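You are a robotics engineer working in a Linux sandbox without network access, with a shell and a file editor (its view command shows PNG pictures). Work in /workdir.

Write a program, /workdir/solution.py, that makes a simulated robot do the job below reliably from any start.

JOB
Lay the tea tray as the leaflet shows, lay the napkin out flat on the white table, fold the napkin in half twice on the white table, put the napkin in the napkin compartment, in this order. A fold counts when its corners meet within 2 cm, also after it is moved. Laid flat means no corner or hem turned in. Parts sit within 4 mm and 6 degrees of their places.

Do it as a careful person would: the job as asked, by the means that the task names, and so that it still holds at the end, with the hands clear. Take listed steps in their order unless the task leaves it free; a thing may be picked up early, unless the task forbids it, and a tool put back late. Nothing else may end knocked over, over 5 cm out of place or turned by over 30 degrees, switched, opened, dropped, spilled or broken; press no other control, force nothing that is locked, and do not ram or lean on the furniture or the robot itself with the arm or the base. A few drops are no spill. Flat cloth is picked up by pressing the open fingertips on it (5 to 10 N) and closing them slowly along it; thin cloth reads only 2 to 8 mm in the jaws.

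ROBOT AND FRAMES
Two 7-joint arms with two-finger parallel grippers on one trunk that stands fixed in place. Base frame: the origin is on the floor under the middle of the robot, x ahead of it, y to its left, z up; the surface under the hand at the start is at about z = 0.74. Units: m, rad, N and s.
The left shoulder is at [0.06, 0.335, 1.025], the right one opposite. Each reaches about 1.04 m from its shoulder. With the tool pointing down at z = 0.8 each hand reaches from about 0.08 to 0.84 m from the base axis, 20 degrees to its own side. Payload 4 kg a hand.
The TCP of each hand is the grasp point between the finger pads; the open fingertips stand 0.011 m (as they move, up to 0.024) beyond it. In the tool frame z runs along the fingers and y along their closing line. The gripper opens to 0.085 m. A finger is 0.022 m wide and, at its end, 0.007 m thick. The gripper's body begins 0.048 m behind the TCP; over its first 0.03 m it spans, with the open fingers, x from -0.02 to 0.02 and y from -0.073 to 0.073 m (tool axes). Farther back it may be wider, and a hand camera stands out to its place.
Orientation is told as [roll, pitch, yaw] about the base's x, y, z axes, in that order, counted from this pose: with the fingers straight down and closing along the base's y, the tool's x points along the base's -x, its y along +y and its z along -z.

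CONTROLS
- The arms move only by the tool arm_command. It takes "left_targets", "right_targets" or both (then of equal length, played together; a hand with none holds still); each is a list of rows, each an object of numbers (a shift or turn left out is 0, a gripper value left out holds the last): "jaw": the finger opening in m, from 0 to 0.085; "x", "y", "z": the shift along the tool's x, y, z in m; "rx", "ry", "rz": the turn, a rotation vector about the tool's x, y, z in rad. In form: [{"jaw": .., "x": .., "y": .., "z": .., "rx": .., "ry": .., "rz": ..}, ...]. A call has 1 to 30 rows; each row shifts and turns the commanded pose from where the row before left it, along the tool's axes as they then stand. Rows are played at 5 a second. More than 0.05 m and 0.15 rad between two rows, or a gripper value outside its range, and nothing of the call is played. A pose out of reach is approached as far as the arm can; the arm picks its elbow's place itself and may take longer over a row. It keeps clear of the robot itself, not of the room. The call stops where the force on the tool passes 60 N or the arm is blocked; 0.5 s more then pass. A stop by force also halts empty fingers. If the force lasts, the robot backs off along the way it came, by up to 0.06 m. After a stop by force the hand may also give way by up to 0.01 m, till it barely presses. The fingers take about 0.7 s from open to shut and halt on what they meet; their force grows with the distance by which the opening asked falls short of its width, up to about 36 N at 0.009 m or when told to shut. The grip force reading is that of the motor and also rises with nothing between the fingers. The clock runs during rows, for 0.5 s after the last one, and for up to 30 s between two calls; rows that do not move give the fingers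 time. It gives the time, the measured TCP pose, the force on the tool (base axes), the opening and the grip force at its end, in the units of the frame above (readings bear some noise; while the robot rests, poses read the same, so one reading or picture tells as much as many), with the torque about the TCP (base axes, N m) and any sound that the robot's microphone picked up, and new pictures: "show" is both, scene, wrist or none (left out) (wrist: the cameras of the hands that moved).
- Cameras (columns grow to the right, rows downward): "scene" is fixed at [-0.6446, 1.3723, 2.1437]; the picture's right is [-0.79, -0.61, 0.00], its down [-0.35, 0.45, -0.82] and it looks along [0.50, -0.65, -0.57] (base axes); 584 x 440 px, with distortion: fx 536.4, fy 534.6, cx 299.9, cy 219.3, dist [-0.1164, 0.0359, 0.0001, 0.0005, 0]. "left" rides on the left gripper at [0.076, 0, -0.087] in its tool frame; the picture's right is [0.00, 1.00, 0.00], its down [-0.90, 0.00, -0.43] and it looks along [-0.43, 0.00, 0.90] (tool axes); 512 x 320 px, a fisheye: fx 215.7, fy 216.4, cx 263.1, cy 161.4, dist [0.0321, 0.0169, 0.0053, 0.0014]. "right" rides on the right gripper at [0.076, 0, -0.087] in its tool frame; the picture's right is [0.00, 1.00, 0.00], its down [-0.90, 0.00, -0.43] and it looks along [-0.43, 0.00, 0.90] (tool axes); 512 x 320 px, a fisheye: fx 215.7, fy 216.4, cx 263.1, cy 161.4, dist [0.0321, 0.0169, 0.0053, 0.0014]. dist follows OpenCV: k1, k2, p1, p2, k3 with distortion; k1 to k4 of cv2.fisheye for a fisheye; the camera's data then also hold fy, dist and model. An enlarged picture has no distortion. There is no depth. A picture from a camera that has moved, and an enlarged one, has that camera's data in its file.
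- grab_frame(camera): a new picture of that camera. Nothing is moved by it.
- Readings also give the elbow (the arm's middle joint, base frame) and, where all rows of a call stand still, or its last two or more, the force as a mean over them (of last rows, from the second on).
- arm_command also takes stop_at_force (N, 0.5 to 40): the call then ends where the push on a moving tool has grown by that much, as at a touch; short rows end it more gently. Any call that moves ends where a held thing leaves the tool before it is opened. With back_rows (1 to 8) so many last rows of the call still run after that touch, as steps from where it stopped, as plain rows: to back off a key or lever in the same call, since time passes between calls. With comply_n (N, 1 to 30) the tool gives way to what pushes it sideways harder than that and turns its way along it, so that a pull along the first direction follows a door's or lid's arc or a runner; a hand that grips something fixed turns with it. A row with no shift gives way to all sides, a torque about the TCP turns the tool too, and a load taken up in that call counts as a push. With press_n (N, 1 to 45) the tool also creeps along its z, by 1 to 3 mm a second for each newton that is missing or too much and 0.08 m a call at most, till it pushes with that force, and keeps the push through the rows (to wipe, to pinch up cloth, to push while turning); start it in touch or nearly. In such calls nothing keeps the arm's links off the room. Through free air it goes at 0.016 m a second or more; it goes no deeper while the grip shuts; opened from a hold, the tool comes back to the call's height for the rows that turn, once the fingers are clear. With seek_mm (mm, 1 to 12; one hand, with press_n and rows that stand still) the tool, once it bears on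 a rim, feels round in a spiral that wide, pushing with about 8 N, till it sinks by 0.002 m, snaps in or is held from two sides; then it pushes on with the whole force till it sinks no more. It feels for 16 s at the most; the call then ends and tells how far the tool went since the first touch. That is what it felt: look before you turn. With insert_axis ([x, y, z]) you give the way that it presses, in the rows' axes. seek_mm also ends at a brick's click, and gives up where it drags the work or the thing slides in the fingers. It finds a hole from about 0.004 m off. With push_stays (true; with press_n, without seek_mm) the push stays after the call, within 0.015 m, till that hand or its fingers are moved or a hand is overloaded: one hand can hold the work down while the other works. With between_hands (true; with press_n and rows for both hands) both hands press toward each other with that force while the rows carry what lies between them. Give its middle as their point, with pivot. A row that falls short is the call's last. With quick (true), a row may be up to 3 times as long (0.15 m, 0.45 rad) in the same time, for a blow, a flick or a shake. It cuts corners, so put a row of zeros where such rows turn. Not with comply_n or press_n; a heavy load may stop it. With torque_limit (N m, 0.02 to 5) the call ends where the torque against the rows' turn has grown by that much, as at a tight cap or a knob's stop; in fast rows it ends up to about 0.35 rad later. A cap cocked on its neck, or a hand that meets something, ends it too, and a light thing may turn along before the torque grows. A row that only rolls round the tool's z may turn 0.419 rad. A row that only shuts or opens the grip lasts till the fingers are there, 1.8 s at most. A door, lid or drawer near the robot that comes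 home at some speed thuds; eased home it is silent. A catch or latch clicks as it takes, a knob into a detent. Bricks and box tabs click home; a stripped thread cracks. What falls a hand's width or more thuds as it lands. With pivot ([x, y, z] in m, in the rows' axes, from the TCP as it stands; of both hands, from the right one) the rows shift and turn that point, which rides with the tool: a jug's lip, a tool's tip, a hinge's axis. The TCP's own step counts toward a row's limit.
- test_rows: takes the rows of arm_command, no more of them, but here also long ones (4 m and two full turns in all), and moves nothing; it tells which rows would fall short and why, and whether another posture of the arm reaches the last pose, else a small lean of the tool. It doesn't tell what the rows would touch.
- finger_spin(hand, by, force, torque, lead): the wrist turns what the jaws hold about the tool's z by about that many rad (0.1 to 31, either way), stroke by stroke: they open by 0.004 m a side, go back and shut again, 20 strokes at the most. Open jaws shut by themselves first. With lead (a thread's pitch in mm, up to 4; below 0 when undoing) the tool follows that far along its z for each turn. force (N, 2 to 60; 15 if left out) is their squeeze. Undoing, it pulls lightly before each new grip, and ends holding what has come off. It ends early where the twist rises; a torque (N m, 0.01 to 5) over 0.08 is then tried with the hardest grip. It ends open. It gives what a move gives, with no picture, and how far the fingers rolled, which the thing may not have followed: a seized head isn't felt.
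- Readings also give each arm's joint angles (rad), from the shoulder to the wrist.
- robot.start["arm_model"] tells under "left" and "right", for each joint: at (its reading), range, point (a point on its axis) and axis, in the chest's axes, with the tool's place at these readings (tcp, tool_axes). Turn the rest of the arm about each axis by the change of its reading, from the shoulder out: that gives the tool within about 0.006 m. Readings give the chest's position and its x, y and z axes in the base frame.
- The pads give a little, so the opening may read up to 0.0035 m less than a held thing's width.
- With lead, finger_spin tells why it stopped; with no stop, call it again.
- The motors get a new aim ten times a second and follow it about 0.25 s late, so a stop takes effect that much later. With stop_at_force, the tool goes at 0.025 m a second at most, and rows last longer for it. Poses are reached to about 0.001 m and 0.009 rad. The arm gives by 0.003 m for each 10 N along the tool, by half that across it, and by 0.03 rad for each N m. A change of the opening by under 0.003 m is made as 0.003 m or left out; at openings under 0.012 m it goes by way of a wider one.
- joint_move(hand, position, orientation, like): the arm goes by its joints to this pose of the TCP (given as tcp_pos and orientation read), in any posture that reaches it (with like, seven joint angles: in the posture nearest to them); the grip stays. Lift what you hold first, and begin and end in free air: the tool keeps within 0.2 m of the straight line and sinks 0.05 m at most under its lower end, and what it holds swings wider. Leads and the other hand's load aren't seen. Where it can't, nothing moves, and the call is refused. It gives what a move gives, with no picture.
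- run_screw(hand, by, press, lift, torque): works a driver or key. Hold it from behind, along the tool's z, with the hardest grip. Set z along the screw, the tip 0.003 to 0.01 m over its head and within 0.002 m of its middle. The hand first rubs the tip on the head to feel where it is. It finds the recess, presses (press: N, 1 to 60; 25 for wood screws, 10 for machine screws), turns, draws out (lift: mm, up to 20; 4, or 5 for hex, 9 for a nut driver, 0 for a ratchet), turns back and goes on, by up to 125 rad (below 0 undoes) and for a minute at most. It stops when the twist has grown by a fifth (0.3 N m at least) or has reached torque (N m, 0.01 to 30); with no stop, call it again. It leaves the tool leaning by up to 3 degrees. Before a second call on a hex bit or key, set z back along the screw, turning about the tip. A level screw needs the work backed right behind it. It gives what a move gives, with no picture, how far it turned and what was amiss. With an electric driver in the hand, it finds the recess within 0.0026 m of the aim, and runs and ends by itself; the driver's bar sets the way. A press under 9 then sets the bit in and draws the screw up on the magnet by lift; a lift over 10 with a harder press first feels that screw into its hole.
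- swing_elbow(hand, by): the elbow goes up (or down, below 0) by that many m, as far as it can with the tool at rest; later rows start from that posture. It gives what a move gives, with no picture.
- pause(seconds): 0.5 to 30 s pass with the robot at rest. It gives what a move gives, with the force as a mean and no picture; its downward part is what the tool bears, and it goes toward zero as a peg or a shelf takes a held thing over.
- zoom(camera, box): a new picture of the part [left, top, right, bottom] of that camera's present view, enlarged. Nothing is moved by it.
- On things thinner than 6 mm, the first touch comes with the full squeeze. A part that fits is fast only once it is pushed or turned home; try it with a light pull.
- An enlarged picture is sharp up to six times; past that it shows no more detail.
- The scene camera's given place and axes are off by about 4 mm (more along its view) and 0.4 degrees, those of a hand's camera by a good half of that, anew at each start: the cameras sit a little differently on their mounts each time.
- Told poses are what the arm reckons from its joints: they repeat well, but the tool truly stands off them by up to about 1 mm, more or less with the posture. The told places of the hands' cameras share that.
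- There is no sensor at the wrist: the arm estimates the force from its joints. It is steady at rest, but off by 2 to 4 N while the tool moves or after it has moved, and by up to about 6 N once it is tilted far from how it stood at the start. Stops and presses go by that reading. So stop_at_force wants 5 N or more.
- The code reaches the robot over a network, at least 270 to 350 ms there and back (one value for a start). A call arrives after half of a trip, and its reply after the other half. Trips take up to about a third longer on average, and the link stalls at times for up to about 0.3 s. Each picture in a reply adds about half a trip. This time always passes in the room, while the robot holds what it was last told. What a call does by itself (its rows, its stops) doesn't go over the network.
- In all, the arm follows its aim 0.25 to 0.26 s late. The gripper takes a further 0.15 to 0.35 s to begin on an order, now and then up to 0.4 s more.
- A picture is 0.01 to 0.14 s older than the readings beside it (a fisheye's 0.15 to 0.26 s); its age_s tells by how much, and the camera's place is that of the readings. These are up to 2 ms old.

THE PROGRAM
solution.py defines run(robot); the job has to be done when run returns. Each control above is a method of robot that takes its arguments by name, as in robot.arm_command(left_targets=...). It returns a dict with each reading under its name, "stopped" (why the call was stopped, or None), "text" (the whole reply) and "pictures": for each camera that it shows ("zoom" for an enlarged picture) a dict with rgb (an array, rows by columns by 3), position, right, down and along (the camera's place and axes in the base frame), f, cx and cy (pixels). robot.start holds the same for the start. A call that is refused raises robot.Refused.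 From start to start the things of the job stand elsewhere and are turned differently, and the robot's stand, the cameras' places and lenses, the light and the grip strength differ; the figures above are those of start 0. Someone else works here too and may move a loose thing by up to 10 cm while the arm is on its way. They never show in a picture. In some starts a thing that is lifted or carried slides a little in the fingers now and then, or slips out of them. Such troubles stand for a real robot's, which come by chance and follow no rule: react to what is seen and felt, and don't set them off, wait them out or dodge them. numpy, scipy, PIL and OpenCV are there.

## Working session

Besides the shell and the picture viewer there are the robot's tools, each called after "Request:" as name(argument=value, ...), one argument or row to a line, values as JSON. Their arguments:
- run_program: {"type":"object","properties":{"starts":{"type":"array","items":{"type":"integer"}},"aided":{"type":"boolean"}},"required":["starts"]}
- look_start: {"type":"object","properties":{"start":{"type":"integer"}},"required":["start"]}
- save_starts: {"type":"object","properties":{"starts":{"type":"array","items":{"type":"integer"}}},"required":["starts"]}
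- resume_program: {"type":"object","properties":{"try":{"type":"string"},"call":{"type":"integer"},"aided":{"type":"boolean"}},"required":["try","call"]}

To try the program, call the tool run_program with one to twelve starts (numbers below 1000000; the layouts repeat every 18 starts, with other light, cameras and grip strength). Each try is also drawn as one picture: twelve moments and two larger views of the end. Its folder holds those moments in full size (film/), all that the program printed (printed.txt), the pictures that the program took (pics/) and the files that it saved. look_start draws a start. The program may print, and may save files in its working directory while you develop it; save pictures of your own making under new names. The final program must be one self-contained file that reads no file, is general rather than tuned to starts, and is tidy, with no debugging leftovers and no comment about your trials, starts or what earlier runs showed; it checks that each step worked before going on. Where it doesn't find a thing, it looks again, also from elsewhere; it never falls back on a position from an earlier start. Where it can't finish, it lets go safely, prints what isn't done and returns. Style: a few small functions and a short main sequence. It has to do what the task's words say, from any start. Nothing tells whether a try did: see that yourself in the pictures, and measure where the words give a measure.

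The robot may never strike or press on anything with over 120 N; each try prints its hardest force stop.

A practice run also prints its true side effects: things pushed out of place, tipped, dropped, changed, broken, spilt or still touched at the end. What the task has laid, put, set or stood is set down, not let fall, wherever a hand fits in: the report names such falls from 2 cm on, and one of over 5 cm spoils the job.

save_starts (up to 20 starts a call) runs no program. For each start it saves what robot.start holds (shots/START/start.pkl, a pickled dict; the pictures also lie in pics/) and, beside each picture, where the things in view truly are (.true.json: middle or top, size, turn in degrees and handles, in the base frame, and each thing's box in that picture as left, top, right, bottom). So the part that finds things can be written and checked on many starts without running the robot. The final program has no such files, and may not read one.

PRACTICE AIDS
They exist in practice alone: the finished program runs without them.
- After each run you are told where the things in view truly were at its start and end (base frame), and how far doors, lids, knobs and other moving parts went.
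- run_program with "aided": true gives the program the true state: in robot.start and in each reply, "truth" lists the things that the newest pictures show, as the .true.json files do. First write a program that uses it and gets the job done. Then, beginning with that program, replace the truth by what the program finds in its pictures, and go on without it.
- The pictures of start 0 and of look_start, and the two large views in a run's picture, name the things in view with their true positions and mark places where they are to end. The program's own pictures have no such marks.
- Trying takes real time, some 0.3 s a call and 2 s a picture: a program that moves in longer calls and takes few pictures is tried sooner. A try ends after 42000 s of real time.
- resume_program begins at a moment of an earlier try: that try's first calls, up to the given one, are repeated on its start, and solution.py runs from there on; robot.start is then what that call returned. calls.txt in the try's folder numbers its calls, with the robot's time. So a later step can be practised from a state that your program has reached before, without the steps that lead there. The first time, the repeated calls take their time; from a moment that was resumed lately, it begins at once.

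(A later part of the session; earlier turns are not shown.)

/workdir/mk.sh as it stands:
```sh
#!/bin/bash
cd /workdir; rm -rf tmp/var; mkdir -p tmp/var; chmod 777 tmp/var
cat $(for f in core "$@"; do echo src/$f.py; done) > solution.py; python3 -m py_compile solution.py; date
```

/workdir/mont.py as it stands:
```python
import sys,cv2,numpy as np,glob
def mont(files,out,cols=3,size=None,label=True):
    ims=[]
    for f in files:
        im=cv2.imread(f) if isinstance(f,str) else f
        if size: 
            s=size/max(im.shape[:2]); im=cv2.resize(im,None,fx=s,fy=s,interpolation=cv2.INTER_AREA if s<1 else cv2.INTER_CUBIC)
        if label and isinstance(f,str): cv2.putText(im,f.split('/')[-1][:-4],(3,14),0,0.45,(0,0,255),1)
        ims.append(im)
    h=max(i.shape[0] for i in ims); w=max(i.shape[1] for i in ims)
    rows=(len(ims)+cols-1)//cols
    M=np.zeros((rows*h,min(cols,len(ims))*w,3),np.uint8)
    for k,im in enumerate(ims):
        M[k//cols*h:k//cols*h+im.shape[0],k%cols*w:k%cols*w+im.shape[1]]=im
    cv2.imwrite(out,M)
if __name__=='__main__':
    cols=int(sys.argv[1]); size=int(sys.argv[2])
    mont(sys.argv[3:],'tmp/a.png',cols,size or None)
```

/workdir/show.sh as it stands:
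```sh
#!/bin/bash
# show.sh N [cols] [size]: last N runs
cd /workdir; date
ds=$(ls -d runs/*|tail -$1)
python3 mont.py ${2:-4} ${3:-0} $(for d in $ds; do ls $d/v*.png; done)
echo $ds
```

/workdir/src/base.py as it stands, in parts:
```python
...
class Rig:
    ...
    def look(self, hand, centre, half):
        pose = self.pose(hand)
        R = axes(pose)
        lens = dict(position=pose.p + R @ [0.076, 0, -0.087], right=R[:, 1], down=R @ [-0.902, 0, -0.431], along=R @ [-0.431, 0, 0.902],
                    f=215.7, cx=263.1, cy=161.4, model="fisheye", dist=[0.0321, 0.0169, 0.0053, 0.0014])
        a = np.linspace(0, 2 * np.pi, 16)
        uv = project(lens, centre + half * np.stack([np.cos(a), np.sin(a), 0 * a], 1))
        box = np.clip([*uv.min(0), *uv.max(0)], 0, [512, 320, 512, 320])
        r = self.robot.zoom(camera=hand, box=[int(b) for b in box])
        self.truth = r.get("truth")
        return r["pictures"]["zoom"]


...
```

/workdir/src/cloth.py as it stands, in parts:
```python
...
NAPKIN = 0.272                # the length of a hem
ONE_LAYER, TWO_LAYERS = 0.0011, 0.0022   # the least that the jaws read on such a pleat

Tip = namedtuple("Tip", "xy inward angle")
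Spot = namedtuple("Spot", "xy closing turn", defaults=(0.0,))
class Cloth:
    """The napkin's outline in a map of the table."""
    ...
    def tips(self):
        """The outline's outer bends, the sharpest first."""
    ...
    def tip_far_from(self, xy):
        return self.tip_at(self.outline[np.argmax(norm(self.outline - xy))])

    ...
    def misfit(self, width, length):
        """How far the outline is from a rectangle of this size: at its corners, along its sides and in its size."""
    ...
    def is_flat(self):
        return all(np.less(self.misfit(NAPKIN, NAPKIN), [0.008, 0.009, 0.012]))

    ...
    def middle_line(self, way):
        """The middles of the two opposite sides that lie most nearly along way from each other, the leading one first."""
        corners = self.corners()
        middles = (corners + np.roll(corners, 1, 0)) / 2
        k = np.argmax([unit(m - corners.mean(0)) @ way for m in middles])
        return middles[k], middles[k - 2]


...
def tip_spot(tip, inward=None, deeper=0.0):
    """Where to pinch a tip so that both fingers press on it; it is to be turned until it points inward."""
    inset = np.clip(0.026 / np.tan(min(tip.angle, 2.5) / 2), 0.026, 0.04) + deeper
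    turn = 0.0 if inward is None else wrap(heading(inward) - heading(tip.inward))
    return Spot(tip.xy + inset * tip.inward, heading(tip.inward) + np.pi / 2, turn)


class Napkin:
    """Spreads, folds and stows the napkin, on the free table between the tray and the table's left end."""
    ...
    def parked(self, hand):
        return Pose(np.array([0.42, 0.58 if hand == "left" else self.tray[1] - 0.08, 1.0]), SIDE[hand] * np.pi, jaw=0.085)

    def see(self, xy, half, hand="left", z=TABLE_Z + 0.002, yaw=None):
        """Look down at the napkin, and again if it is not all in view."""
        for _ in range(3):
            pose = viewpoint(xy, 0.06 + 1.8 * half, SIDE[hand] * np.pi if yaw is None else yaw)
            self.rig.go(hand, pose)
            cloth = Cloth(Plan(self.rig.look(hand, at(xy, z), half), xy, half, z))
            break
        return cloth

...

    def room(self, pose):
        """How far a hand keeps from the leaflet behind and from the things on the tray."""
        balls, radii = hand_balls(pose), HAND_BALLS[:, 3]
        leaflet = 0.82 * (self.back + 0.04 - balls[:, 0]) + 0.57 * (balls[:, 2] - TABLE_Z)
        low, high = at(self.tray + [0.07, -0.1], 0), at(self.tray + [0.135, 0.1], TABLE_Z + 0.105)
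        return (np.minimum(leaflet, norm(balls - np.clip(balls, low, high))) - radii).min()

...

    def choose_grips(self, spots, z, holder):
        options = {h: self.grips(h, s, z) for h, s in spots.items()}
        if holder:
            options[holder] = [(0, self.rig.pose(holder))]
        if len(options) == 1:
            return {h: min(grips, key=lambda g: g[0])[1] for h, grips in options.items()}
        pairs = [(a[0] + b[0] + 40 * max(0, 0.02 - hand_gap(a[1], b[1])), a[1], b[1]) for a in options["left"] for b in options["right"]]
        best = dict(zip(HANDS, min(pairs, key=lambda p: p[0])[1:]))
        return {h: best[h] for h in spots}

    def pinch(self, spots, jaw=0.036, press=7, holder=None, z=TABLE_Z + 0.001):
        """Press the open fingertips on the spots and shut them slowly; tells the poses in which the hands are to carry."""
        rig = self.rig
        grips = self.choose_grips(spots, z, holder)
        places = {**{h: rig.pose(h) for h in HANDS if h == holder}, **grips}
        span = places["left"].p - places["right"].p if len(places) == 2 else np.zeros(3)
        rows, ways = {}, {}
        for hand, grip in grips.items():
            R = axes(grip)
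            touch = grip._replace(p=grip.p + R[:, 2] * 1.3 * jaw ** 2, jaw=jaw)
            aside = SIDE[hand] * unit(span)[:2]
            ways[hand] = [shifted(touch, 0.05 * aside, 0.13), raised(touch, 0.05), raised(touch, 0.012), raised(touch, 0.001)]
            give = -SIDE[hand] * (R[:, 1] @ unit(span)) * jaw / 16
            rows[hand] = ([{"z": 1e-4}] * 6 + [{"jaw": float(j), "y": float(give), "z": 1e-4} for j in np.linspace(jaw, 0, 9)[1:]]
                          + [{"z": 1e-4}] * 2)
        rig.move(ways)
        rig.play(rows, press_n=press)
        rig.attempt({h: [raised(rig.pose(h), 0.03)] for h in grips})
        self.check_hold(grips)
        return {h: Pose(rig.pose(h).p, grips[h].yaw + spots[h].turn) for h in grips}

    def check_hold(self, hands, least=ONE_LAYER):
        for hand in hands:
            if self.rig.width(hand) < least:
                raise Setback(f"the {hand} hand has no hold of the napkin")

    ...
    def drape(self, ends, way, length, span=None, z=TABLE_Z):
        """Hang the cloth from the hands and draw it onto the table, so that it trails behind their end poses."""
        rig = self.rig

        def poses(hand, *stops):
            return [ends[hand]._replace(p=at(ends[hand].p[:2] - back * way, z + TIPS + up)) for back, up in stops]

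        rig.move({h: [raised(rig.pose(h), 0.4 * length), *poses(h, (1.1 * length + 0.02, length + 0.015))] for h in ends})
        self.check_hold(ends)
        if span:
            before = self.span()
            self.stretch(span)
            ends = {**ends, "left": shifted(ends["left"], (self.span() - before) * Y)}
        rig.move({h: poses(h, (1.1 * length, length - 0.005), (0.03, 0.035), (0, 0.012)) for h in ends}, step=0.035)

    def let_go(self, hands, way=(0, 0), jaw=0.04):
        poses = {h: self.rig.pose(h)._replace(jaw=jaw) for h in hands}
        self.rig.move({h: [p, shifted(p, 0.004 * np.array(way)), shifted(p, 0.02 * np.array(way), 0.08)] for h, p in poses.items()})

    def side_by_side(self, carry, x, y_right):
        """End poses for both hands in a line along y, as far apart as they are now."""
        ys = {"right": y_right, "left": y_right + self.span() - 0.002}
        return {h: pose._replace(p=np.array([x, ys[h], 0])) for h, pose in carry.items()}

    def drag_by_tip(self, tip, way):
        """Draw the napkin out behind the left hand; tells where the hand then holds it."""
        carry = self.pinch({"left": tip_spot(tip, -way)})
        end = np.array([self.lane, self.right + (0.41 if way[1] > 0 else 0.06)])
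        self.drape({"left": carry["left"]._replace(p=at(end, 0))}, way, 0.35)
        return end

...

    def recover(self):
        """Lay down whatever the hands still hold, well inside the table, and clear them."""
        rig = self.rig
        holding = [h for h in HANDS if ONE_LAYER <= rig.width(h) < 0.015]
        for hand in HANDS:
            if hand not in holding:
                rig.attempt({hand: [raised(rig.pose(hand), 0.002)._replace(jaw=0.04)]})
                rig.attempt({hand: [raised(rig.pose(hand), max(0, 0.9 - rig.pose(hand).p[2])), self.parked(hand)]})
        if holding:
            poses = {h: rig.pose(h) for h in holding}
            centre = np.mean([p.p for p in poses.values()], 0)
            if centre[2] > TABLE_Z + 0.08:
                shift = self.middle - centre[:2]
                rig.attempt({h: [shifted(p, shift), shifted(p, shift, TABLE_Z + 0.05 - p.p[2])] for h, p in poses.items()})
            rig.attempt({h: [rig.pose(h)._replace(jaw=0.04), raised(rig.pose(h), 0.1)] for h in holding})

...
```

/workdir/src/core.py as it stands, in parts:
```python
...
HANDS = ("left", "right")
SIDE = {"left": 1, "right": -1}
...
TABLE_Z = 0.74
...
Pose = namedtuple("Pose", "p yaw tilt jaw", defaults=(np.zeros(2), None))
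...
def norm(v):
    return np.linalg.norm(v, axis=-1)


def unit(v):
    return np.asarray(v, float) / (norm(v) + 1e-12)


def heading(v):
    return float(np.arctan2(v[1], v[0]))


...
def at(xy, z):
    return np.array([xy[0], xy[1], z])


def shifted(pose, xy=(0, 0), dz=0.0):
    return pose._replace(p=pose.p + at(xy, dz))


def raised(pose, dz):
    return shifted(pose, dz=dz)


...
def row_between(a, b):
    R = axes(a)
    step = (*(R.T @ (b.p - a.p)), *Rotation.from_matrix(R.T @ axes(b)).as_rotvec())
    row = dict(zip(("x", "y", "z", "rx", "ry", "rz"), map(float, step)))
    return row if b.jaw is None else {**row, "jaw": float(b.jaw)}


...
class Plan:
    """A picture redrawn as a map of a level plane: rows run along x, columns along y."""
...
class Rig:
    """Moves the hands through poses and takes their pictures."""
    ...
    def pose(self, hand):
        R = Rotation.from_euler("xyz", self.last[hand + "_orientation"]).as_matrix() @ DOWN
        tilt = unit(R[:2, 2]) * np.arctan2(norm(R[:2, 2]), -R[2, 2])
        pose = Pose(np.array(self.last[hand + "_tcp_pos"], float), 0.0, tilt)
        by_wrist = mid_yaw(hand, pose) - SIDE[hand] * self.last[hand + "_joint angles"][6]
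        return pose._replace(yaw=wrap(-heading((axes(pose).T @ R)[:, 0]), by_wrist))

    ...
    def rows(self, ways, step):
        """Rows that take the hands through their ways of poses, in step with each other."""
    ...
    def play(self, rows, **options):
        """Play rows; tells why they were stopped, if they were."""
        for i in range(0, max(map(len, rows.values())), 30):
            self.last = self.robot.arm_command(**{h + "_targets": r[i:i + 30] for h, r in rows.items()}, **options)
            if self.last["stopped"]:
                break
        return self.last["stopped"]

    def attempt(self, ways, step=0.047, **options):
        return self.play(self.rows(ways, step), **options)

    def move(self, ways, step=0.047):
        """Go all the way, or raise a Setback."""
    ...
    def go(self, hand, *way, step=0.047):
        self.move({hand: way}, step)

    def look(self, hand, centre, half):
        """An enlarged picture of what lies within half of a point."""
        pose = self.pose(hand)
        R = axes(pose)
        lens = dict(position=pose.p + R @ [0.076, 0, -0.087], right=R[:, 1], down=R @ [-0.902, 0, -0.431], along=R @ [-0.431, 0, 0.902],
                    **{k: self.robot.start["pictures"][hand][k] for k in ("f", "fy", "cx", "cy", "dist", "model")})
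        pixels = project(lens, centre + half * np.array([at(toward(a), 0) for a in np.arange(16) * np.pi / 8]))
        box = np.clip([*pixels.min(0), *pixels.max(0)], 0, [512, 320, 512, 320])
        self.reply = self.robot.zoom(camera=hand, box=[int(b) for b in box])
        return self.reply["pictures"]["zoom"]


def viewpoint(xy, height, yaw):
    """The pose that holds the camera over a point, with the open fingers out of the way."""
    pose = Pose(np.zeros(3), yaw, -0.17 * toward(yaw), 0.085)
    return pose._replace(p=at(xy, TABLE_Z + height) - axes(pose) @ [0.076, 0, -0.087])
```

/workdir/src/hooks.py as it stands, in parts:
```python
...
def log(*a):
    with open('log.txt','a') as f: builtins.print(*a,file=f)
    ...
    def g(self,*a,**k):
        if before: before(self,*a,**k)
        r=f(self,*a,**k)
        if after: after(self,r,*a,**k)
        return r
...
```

View /workdir/tmp/a.png

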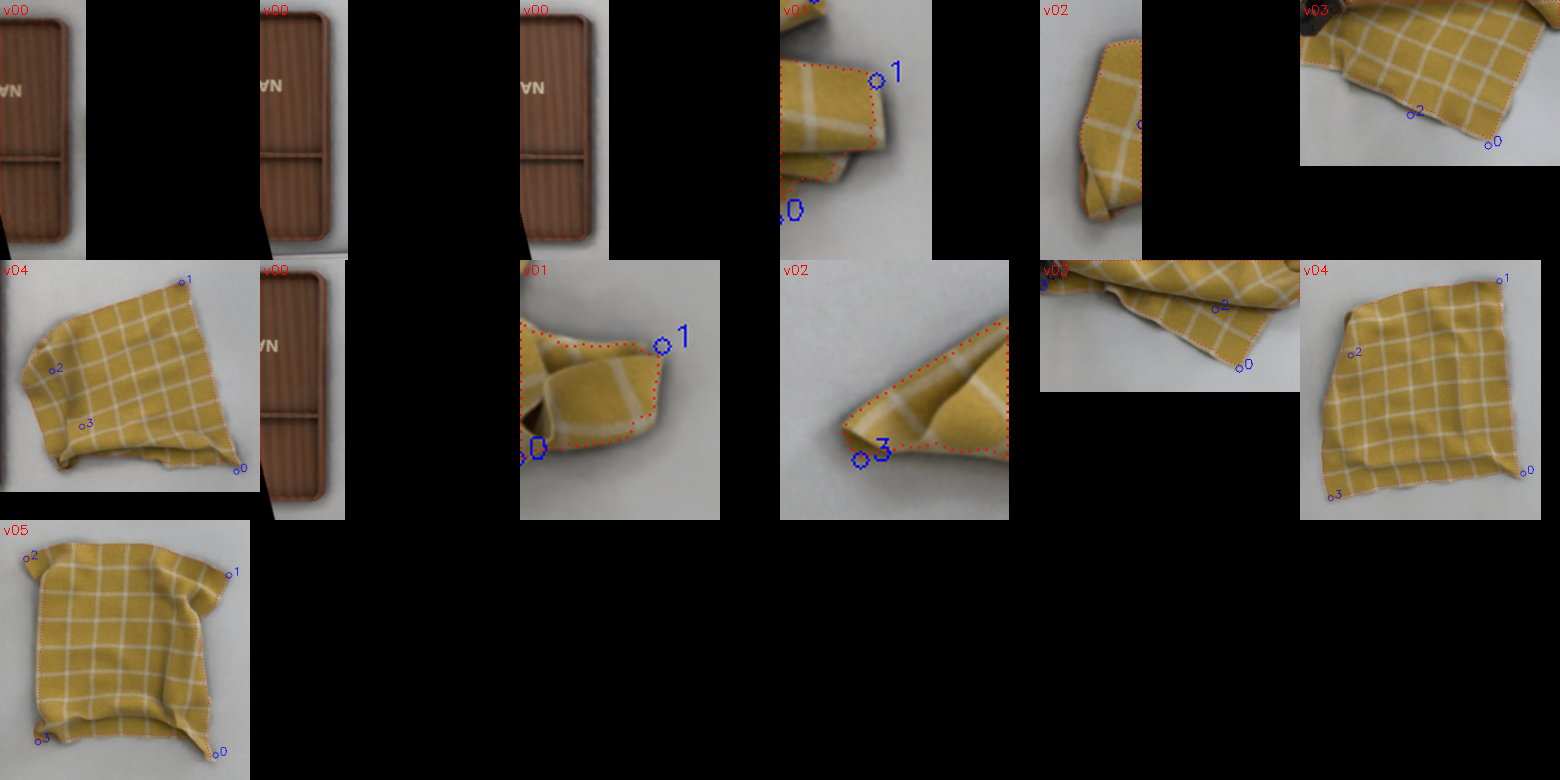

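```bash
cd /workdir; python3 - <<'EOF'
s=open('src/core.py').read()
s=s.replace("""                    **{k: self.robot.start["pictures"][hand][k] for k in ("f", "fy", "cx", "cy", "dist", "model")})""","""                    f=215.7, cx=263.1, cy=161.4, model="fisheye", dist=[0.0321, 0.0169, 0.0053, 0.0014])""")
open('src/core.py','w').write(s)
EOF
./mk.sh cloth hooks e12; python3 mock.py 12 2>&1 | cut -c1-150 | tail -8;  ./mk.sh cloth hooks e12
```

```text
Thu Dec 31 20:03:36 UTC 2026
  File "/workdir/solution.py", line 569, in run
    carry=nap.pinch({h:Spot(c-SIDE[h]*u*0.015+n*0.022,heading(n),wrap(-heading(n))) for h,c in zip(HANDS,C)})
  File "/workdir/solution.py", line 398, in pinch
    rig.move(ways)
    ~~~~~~~~^^^^^^
  File "/workdir/solution.py", line 205, in move
    raise Setback(f"the {hand} hand did not get to its place")
<run_path>.Setback: the right hand did not get to its place
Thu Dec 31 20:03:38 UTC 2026
```

Request:
resume_program(
  try="008_start12",
  call=12,
  aided=true,
)

```text
start 12: the program ran to its end; ended at 85 s after 10 calls; force stops 0; side effects: none; picture: runs/024_start12/film.png
truly, at the start (base frame, m): coaster middle [0.543, -0.565, 0.748], turned -109.0 degrees; teacup middle [0.568, -0.47, 0.773], turned 114.0 degrees; teacup cover middle [0.372, -0.51, 0.753], turned 176.0 degrees; sugar pot middle [0.716, -0.43, 0.761], turned 135.0 degrees; sugar pot lid middle [0.648, -0.561, 0.753], turned 82.0 degrees; creamer middle [0.4, -0.396, 0.766], turned -74.0 degrees; napkin middle [0.49, 0.098, 0.764], its own corners [[0.541, 0.122, 0.741], [0.493, 0.183, 0.76], [0.429, 0.166, 0.743], [0.544, 0.082, 0.757]], 21% lying open; white table top [0.645, -0.03, 0.74], turned 90.0 degrees; napkin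 compartment top [0.445, -0.23, 0.746], turned -90.0 degrees; tea tray middle [0.505, -0.23, 0.749], turned -90.0 degrees; leaflet middle [0.842, -0.164, 0.873], turned -93.0 degrees
truly, at the end (base frame, m): coaster middle [0.543, -0.565, 0.748], turned -109.0 degrees; teacup middle [0.568, -0.47, 0.773], turned 114.0 degrees; teacup cover middle [0.372, -0.51, 0.753], turned 176.0 degrees; sugar pot middle [0.716, -0.43, 0.761], turned 135.0 degrees; sugar pot lid middle [0.648, -0.561, 0.753], turned 82.0 degrees; creamer middle [0.4, -0.396, 0.766], turned -74.0 degrees; napkin middle [0.485, 0.096, 0.743], its own corners [[0.369, -0.042, 0.741], [0.356, 0.227, 0.741], [0.621, 0.233, 0.741], [0.621, -0.041, 0.741]], 89% lying open; white table top [0.645, -0.03, 0.74], turned 90.0 degrees; napkin compartment top [0.445, -0.23, 0.746], turned -90.0 degrees; tea tray middle [0.505, -0.23, 0.749], turned -90.0 degrees
```

```bash
cd /workdir; for d in $(ls -d runs/*|tail -1); do cat $d/log.txt | cut -c1-200; done; ./show.sh 1 4 330
```

```text
variant 0
VIEW 0 area 0.98 sides [267, 272, 267, 268] misfit [6, 4] ([[0.372, -0.059, 0.741], [0.366, 0.215, 0.741], [0.639, 0.219, 0.741], [0.644, -0.05, 0.741]], 0.98)
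True
  hold t 72.1 real 113 | l jaw 1.9 p [0.386, 0.205, 0.792] yaw 92 tilt 0 F [1, 1, 0] | r jaw 1.9 p [0.392, -0.038, 0.792] yaw -88 tilt 0 F [1, 1, 0]
  hold t 75.2 real 133 | l jaw 1.9 p [0.672, 0.218, 1.022] yaw 90 tilt 0 F [1, 1, 1] | r jaw 1.9 p [0.67, -0.022, 1.023] yaw -90 tilt 7 F [0, 2, 0]
  stretch to 0.245 got 0.240
  laid t 78.5 real 154 | l jaw 1.9 p [0.385, 0.22, 0.775] yaw 90 tilt 0 F [0, 2, 2] | r jaw 1.9 p [0.385, -0.023, 0.774] yaw -90 tilt 0 F [0, 1, 0]
VIEW 1 area 0.90 sides [248, 271, 239, 269] misfit [3, 8] ([[0.369, -0.042, 0.741], [0.356, 0.227, 0.741], [0.621, 0.233, 0.741], [0.621, -0.041, 0.741]], 0.89)
False
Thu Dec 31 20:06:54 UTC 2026
runs/024_start12
```

Request:
resume_program(
  try="008_start12",
  call=12,
  aided=true,
)

```text
start 12: the program ran to its end; ended at 86 s after 11 calls; force stops 0; side effects: none; picture: runs/025_start12/film.png
truly, at the start (base frame, m): coaster middle [0.543, -0.565, 0.748], turned -109.0 degrees; teacup middle [0.568, -0.47, 0.773], turned 114.0 degrees; teacup cover middle [0.372, -0.51, 0.753], turned 176.0 degrees; sugar pot middle [0.716, -0.43, 0.761], turned 135.0 degrees; sugar pot lid middle [0.648, -0.561, 0.753], turned 82.0 degrees; creamer middle [0.4, -0.396, 0.766], turned -74.0 degrees; napkin middle [0.49, 0.098, 0.764], its own corners [[0.541, 0.122, 0.741], [0.493, 0.183, 0.76], [0.429, 0.166, 0.743], [0.544, 0.082, 0.757]], 21% lying open; white table top [0.645, -0.03, 0.74], turned 90.0 degrees; napkin compartment top [0.445, -0.23, 0.746], turned -90.0 degrees; tea tray middle [0.505, -0.23, 0.749], turned -90.0 degrees; leaflet middle [0.842, -0.164, 0.873], turned -93.0 degrees
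truly, at the end (base frame, m): coaster middle [0.543, -0.565, 0.748], turned -109.0 degrees; teacup middle [0.568, -0.47, 0.773], turned 114.0 degrees; teacup cover middle [0.372, -0.51, 0.753], turned 176.0 degrees; sugar pot middle [0.716, -0.43, 0.761], turned 135.0 degrees; sugar pot lid middle [0.648, -0.561, 0.753], turned 82.0 degrees; creamer middle [0.4, -0.396, 0.766], turned -74.0 degrees; napkin middle [0.481, 0.095, 0.743], its own corners [[0.359, -0.04, 0.741], [0.362, 0.23, 0.741], [0.617, 0.231, 0.741], [0.616, -0.042, 0.741]], 88% lying open; white table top [0.645, -0.03, 0.74], turned 90.0 degrees; napkin compartment top [0.445, -0.23, 0.746], turned -90.0 degrees; tea tray middle [0.505, -0.23, 0.749], turned -90.0 degrees
```

```bash
cd /workdir; for d in $(ls -d runs/*|tail -1); do tail -3 $d/log.txt | cut -c1-200; done; python3 mont.py 3 400 runs/024*/v0[01].png runs/025*/v01.png
```

```text
  laid t 78.0 real 149 | l jaw 2.4 p [0.386, 0.22, 0.79] yaw 90 tilt 0 F [2, 2, 1] | r jaw 1.9 p [0.385, -0.022, 0.791] yaw -90 tilt 0 F [1, 1, 0]
VIEW 1 area 0.89 sides [270, 244, 268, 242] misfit [2, 6] ([[0.359, -0.04, 0.741], [0.362, 0.23, 0.741], [0.617, 0.231, 0.741], [0.616, -0.042, 0.741]], 0.88)
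False
```

View /workdir/tmp/a.png

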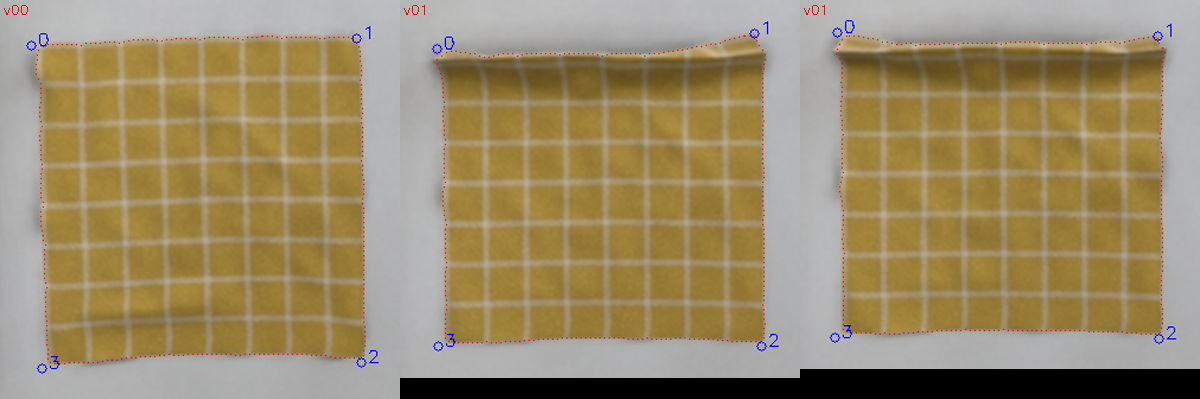

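```bash
cd /workdir; python3 - <<'EOF'
s=open('src/cloth.py').read()
a=s.index("    def see(self"); b=s.index("    def room(self")
s=s[:a]+'''    def see(self, hand, xy, half, z=TABLE_Z + 0.002):
        self.rig.go(hand, viewpoint(xy, min(0.46, 0.1 + 1.4 * half), SIDE[hand] * np.pi))
        return Cloth(Plan(self.rig.look(hand, at(xy, z), half), xy, half, z))

    def find(self):
        """Find the whole napkin, with both hands empty."""
        xy = self.middle + 0.05 * Y
        self.rig.move({"left": [viewpoint(xy, 0.46, np.pi)], "right": [self.parked("right")]})
        return Cloth(Plan(self.rig.look("left", at(xy, TABLE_Z), 0.3), xy, 0.33, TABLE_Z + 0.002))

'''+s[b:]
a=s.index("    def drag_by_tip(self"); b=s.index("    def recover(self")
s=s[:a]+'''    def smooth(self, way):
        """Draw the trailing hem back and apart with the fingertips, which flattens the ridge left along the leading one."""
        rig = self.rig
        spots = {h: Spot(rig.pose(h).p[:2] - 0.215 * way - 0.008 * SIDE[h] * Y, 0.0) for h in HANDS}
        grips = self.choose_grips(spots, TABLE_Z + 0.002)
        rig.move({h: [raised(g, 0.05)._replace(jaw=0.02), raised(g, 0.012), raised(g, 0.001)] for h, g in grips.items()})
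        slides = {h: row_between(g._replace(jaw=None), shifted(g, (0.003 * SIDE[h] * Y - 0.045 * way) / 8)) for h, g in grips.items()}
        rig.play({h: [STILL] * 4 + [row] * 8 for h, row in slides.items()}, press_n=5)
        rig.attempt({h: [raised(rig.pose(h), 0.08)] for h in HANDS})

    def spread_by_hem(self, carry, way, span):
        x = self.back - 0.005 if way[0] > 0 else self.front + 0.02
        self.drape(self.side_by_side(carry, x, self.right + (NAPKIN - span) / 2), way, NAPKIN - 0.03, span)
        self.let_go(HANDS, way)
        self.smooth(way)

    def untangle(self, cloth):
        """The tip that trails behind a hand is a corner, and behind a corner trails the opposite one. Laid down by
        these two the napkin is a triangle, whose apex shares a hem with either."""
        rig = self.rig
        tip = min(cloth.tips(), key=lambda t: t.angle + 20 * max(0, self.right - t.xy[1], self.front - t.xy[0], t.xy[0] - self.back))
        end = np.array([self.lane, self.right + 0.4])
        for last in (False, False, True):
            carry = self.pinch({"left": tip_spot(tip, -Y)})
            self.drape({"left": carry["left"]._replace(p=at(end, 0))}, Y, 0.35)
            tip = self.see("right", end - 0.29 * Y, 0.17).tip_far_from(end)
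            if last or norm(tip.xy - end) > 0.315:
                break
            self.let_go(["left"], Y)
            rig.go("right", self.parked("right"))
        carry.update(self.pinch({"right": tip_spot(tip, Y)}, holder="left"))
        ends = self.side_by_side(carry, max(self.front + 0.02, 0.35), self.right + 0.02)
        self.drape(ends, -X, 0.175, 0.325)
        self.let_go(["left"], -X)
        base = (ends["left"].p + ends["right"].p)[:2] / 2
        apex = self.see("left", base + 0.1 * X, 0.2).tip_far_from(base - X)
        carry = {"right": carry["right"]._replace(yaw=carry["right"].yaw + np.pi / 4)}
        self.spread_by_hem({**carry, **self.pinch({"left": tip_spot(apex, -X - Y)}, holder="right")}, X, 0.22)

    def lay_again(self, hem):
        along = unit(hem[0].xy - hem[1].xy)
        across = np.array([along[1], -along[0]])
        side = np.sign((hem[0].inward + hem[1].inward) @ across)
        spots = {h: Spot(tip.xy - 0.015 * SIDE[h] * along + 0.023 * side * across, heading(across), -heading(across)) for h, tip in zip(HANDS, hem)}
        self.spread_by_hem(self.pinch(spots), -side * X, NAPKIN - 0.03)

    def fold_once(self, cloth):
        """Pinch up both ends of the middle line and lay the napkin down doubled behind it."""
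        ends = cloth.middle_line(Y)
        along = unit(ends[0] - ends[1])
        closing = heading(along) - np.pi / 2
        carry = self.pinch({h: Spot(xy - 0.016 * SIDE[h] * along, closing, -closing) for h, xy in zip(HANDS, ends)}, jaw=0.04)
        self.drape(self.side_by_side(carry, np.clip(0.54, self.front + 0.14, self.back - 0.08), self.right + 0.016), X, 0.12)
        self.let_go(HANDS, X)

    def fold_twice(self, strip):
        """The same across the doubled napkin; a wide, firm pinch takes both layers."""
        ends = strip.middle_line(X)
        along = unit(ends[0] - ends[1])
        self.pinch({h: Spot(xy - 0.018 * SIDE[h] * along, heading(along) + np.pi / 2) for h, xy in zip(HANDS, ends)}, jaw=0.066, press=19)
        self.check_hold(["right"], TWO_LAYERS)
        shift = (self.right + 0.06 - strip.centre[1]) * Y
        self.drape({h: shifted(self.rig.pose(h), shift - 0.001 * SIDE[h] * along) for h in HANDS}, -Y, 0.11)
        self.let_go(HANDS, -Y)

    def stow(self, square):
        """Carry the folded napkin by the middle of its last crease."""
        crease, hem = square.middle_line(-Y)
        inward = unit(hem - crease)
        carry = self.pinch({"right": Spot(crease + 0.028 * inward, heading(inward), np.pi / 2 - heading(inward))}, jaw=0.06, press=15)
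        self.check_hold(["right"], TWO_LAYERS)
        self.drape({"right": carry["right"]._replace(p=at(self.tray + [-0.06, -0.035], 0))}, -Y, 0.115, z=TABLE_Z + 0.006)
        self.let_go(["right"], -Y)

'''+s[b:]
s=s.replace("def choose_grips(self, spots, z, holder):","def choose_grips(self, spots, z, holder=None):")
s=s.replace("""            rows[hand] = ([{"z": 1e-4}] * 6 + [{"jaw": float(j), "y": float(give), "z": 1e-4} for j in np.linspace(jaw, 0, 9)[1:]]
                          + [{"z": 1e-4}] * 2)""","""            rows[hand] = [STILL] * 6 + [{**STILL, "jaw": float(j), "y": float(give)} for j in np.linspace(jaw, 0, 9)[1:]] + [STILL] * 2""")
s=s.replace("""Tip = namedtuple""","""STILL = {"z": 1e-4}

Tip = namedtuple""")
s=s.replace("""def side_by_side(self, carry, x, y_right):""","""def side_by_side(self, carry, x, y_right):""")
s=s.replace("""        rig.move({h: [raised(rig.pose(h), 0.4 * length), *poses(h, (1.1 * length + 0.02, length + 0.015))] for h in ends})""","""        lifts = {h: raised(rig.pose(h), 0.4 * length if len(ends) == 2 else length) for h in ends}
        rig.move({h: [lifts[h], *poses(h, (1.1 * length + 0.02, length + 0.015))] for h in ends})""")
open('src/cloth.py','w').write(s)
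EOF
cat > src/e13.py <<'EOF'
def run(robot):
    rig = Rig(robot)
    nap=Napkin(rig,np.array([0.505,-0.23]))
    rig.move({'left':[Pose(np.array([0.365,0.22,0.86]),np.pi/2)],'right':[Pose(np.array([0.365,-0.022,0.86]),-np.pi/2)]})
    nap.smooth(-X)
    cloth=nap.find(); log(cloth.is_flat())
    nap.fold_once(cloth)
    cloth=nap.find(); log(cloth.misfit(NAPKIN/2,NAPKIN))
    nap.fold_twice(cloth)
    cloth=nap.find(); log(cloth.misfit(NAPKIN/2,NAPKIN/2))
    rig.go('left',nap.parked('left'))
    nap.stow(cloth)
    cloth=nap.see('right',nap.tray-0.06*X,0.17); log(cloth.misfit(NAPKIN/2,NAPKIN/2))
EOF
./mk.sh cloth hooks m1; python3 mock.py 12 2>&1 | cut -c1-150 | grep -v -e hold -e VIEW| tail -12; ./mk.sh cloth hooks e13; tail -3 runs/025*/calls.txt
```

```text
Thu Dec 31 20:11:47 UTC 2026
== start 12
DO untangle
  laid t 26.2 real 0 | l jaw 3.0 p [0.46, 0.35, 0.776] yaw 90 tilt 0 F [0, 0, 0]
  stretch to 0.325 got 0.332
  laid t 43.0 real 1 | l jaw 3.0 p [0.355, 0.302, 0.776] yaw 90 tilt 0 F [0, 0, 0] | r jaw 3.0 p [0.355, -0.03, 0.776] yaw -90 tilt 0 F [0, 0, 0]
  stretch to 0.220 got 0.220
  laid t 63.2 real 1 | r jaw 3.0 p [0.64, -0.024, 0.776] yaw -45 tilt 0 F [0, 0, 0] | l jaw 3.0 p [0.64, 0.196, 0.776] yaw 225 tilt 0 F [0, 0, 0]
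end t 75.1 real 1 | l jaw 85.0 p [0.445, 0.136, 1.101] yaw 180 tilt 10 F [0, 0, 0] | r jaw 85.0 p [0.42, -0.31, 1.0] yaw -180 tilt 0 F [0, 0, 0]

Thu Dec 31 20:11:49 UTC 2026
21 81.9 s arm_command
22 85.2 s arm_command
23 85.6 s zoom
```

Request:
resume_program(
  try="025_start12",
  call=23,
  aided=true,
)

```text
start 12: the program ran to its end; ended at 204 s after 31 calls; force stops 0; side effects: none; picture: runs/026_start12/film.png
truly, at the start (base frame, m): coaster middle [0.543, -0.565, 0.748], turned -109.0 degrees; teacup middle [0.568, -0.47, 0.773], turned 114.0 degrees; teacup cover middle [0.372, -0.51, 0.753], turned 176.0 degrees; sugar pot middle [0.716, -0.43, 0.761], turned 135.0 degrees; sugar pot lid middle [0.648, -0.561, 0.753], turned 82.0 degrees; creamer middle [0.4, -0.396, 0.766], turned -74.0 degrees; napkin middle [0.49, 0.098, 0.764], its own corners [[0.541, 0.122, 0.741], [0.493, 0.183, 0.76], [0.429, 0.166, 0.743], [0.544, 0.082, 0.757]], 21% lying open; white table top [0.645, -0.03, 0.74], turned 90.0 degrees; napkin compartment top [0.445, -0.23, 0.746], turned -90.0 degrees; tea tray middle [0.505, -0.23, 0.749], turned -90.0 degrees; leaflet middle [0.842, -0.164, 0.873], turned -93.0 degrees
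truly, at the end (base frame, m): coaster middle [0.543, -0.565, 0.748], turned -109.0 degrees; teacup middle [0.568, -0.47, 0.773], turned 114.0 degrees; teacup cover middle [0.372, -0.51, 0.753], turned 176.0 degrees; sugar pot middle [0.716, -0.43, 0.761], turned 135.0 degrees; sugar pot lid middle [0.648, -0.561, 0.753], turned 82.0 degrees; creamer middle [0.4, -0.396, 0.766], turned -74.0 degrees; napkin middle [0.448, -0.247, 0.758], its own corners [[0.4, -0.188, 0.747], [0.391, -0.173, 0.748], [0.402, -0.171, 0.747], [0.423, -0.19, 0.747]], 23% lying open; white table top [0.645, -0.03, 0.74], turned 90.0 degrees; napkin compartment top [0.445, -0.23, 0.746], turned -90.0 degrees; tea tray middle [0.505, -0.23, 0.749], turned -90.0 degrees
```

```bash
cd /workdir; for d in $(ls -d runs/*|tail -1); do cat $d/log.txt | cut -c1-200; done; ./show.sh 1 4 300
```

```text
VIEW 0 area 0.99 sides [272, 270, 269, 270] misfit [5, 3] ([[0.384, -0.042, 0.741], [0.389, 0.234, 0.741], [0.664, 0.229, 0.741], [0.658, -0.046, 0.741]], 1.0)
True
  hold t 115.4 real 227 | l jaw 1.9 p [0.522, 0.215, 0.791] yaw 89 tilt 0 F [3, 1, 0] | r jaw 1.6 p [0.52, -0.023, 0.791] yaw -91 tilt 0 F [0, 1, -1]
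  hold t 117.5 real 239 | l jaw 1.9 p [0.388, 0.203, 0.899] yaw 90 tilt 0 F [3, 0, -1] | r jaw 1.6 p [0.387, -0.034, 0.898] yaw -90 tilt 0 F [1, 0, 0]
  laid t 119.7 real 252 | l jaw 1.9 p [0.54, 0.201, 0.775] yaw 90 tilt 0 F [1, 2, 1] | r jaw 1.9 p [0.54, -0.034, 0.776] yaw -90 tilt 0 F [1, 1, 0]
VIEW 1 area 0.50 sides [135, 276, 135, 270] misfit [5, 5] ([[0.418, -0.059, 0.741], [0.418, 0.219, 0.742], [0.425, 0.22, 0.741], [0.426, -0.056, 0.741]], 0.51)
(np.float64(0.005283388234481626), 0.005090709011358256, np.float64(0.004194668984153438))
  hold t 168.2 real 553 | l jaw 2.9 p [0.532, 0.085, 0.784] yaw 180 tilt 0 F [1, 0, 1] | r jaw 3.2 p [0.431, 0.085, 0.781] yaw 1 tilt 28 F [2, 1, -1]
  hold t 168.2 real 553 | r jaw 3.2 p [0.431, 0.085, 0.781] yaw 1 tilt 28 F [2, 1, -1]
  hold t 169.8 real 569 | l jaw 2.9 p [0.531, 0.152, 0.889] yaw 180 tilt 0 F [0, -1, 1] | r jaw 3.2 p [0.433, 0.15, 0.889] yaw 0 tilt 28 F [0, 0, -1]
  laid t 172.1 real 590 | l jaw 2.9 p [0.531, 0.01, 0.777] yaw 180 tilt 0 F [1, 1, 5] | r jaw 3.2 p [0.433, 0.011, 0.778] yaw 0 tilt 28 F [1, 2, 3]
VIEW 2 area 0.25 sides [140, 133, 137, 139] misfit [5, 4] ([[0.438, 0.105, 0.741], [0.441, 0.123, 0.743], [0.442, 0.121, 0.741], [0.452, 0.118, 0.741]], 0.25)
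(np.float64(0.004629202570837017), 0.0035967867062430886, np.float64(0.003617714726740495))
  hold t 194.7 real 685 | r jaw 2.9 p [0.493, 0.01, 0.785] yaw -189 tilt 0 F [0, 1, -2]
  hold t 194.7 real 685 | r jaw 2.9 p [0.493, 0.01, 0.785] yaw -189 tilt 0 F [0, 1, -2]
  hold t 196.7 real 703 | r jaw 2.9 p [0.444, -0.118, 0.901] yaw -180 tilt 0 F [1, 1, 0]
  laid t 199.1 real 727 | r jaw 2.9 p [0.445, -0.266, 0.783] yaw -180 tilt 0 F [2, 1, 2]
VIEW 3 area 0.26 sides [142, 135, 128, 141] misfit [5, 8] ([[0.4, -0.188, 0.747], [0.391, -0.173, 0.748], [0.402, -0.171, 0.747], [0.423, -0.19, 0.747]], 0.23)
(np.float64(0.00531487157490138), 0.00843306791594987, np.float64(0.008258339366062767))
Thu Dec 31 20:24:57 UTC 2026
runs/026_start12
```

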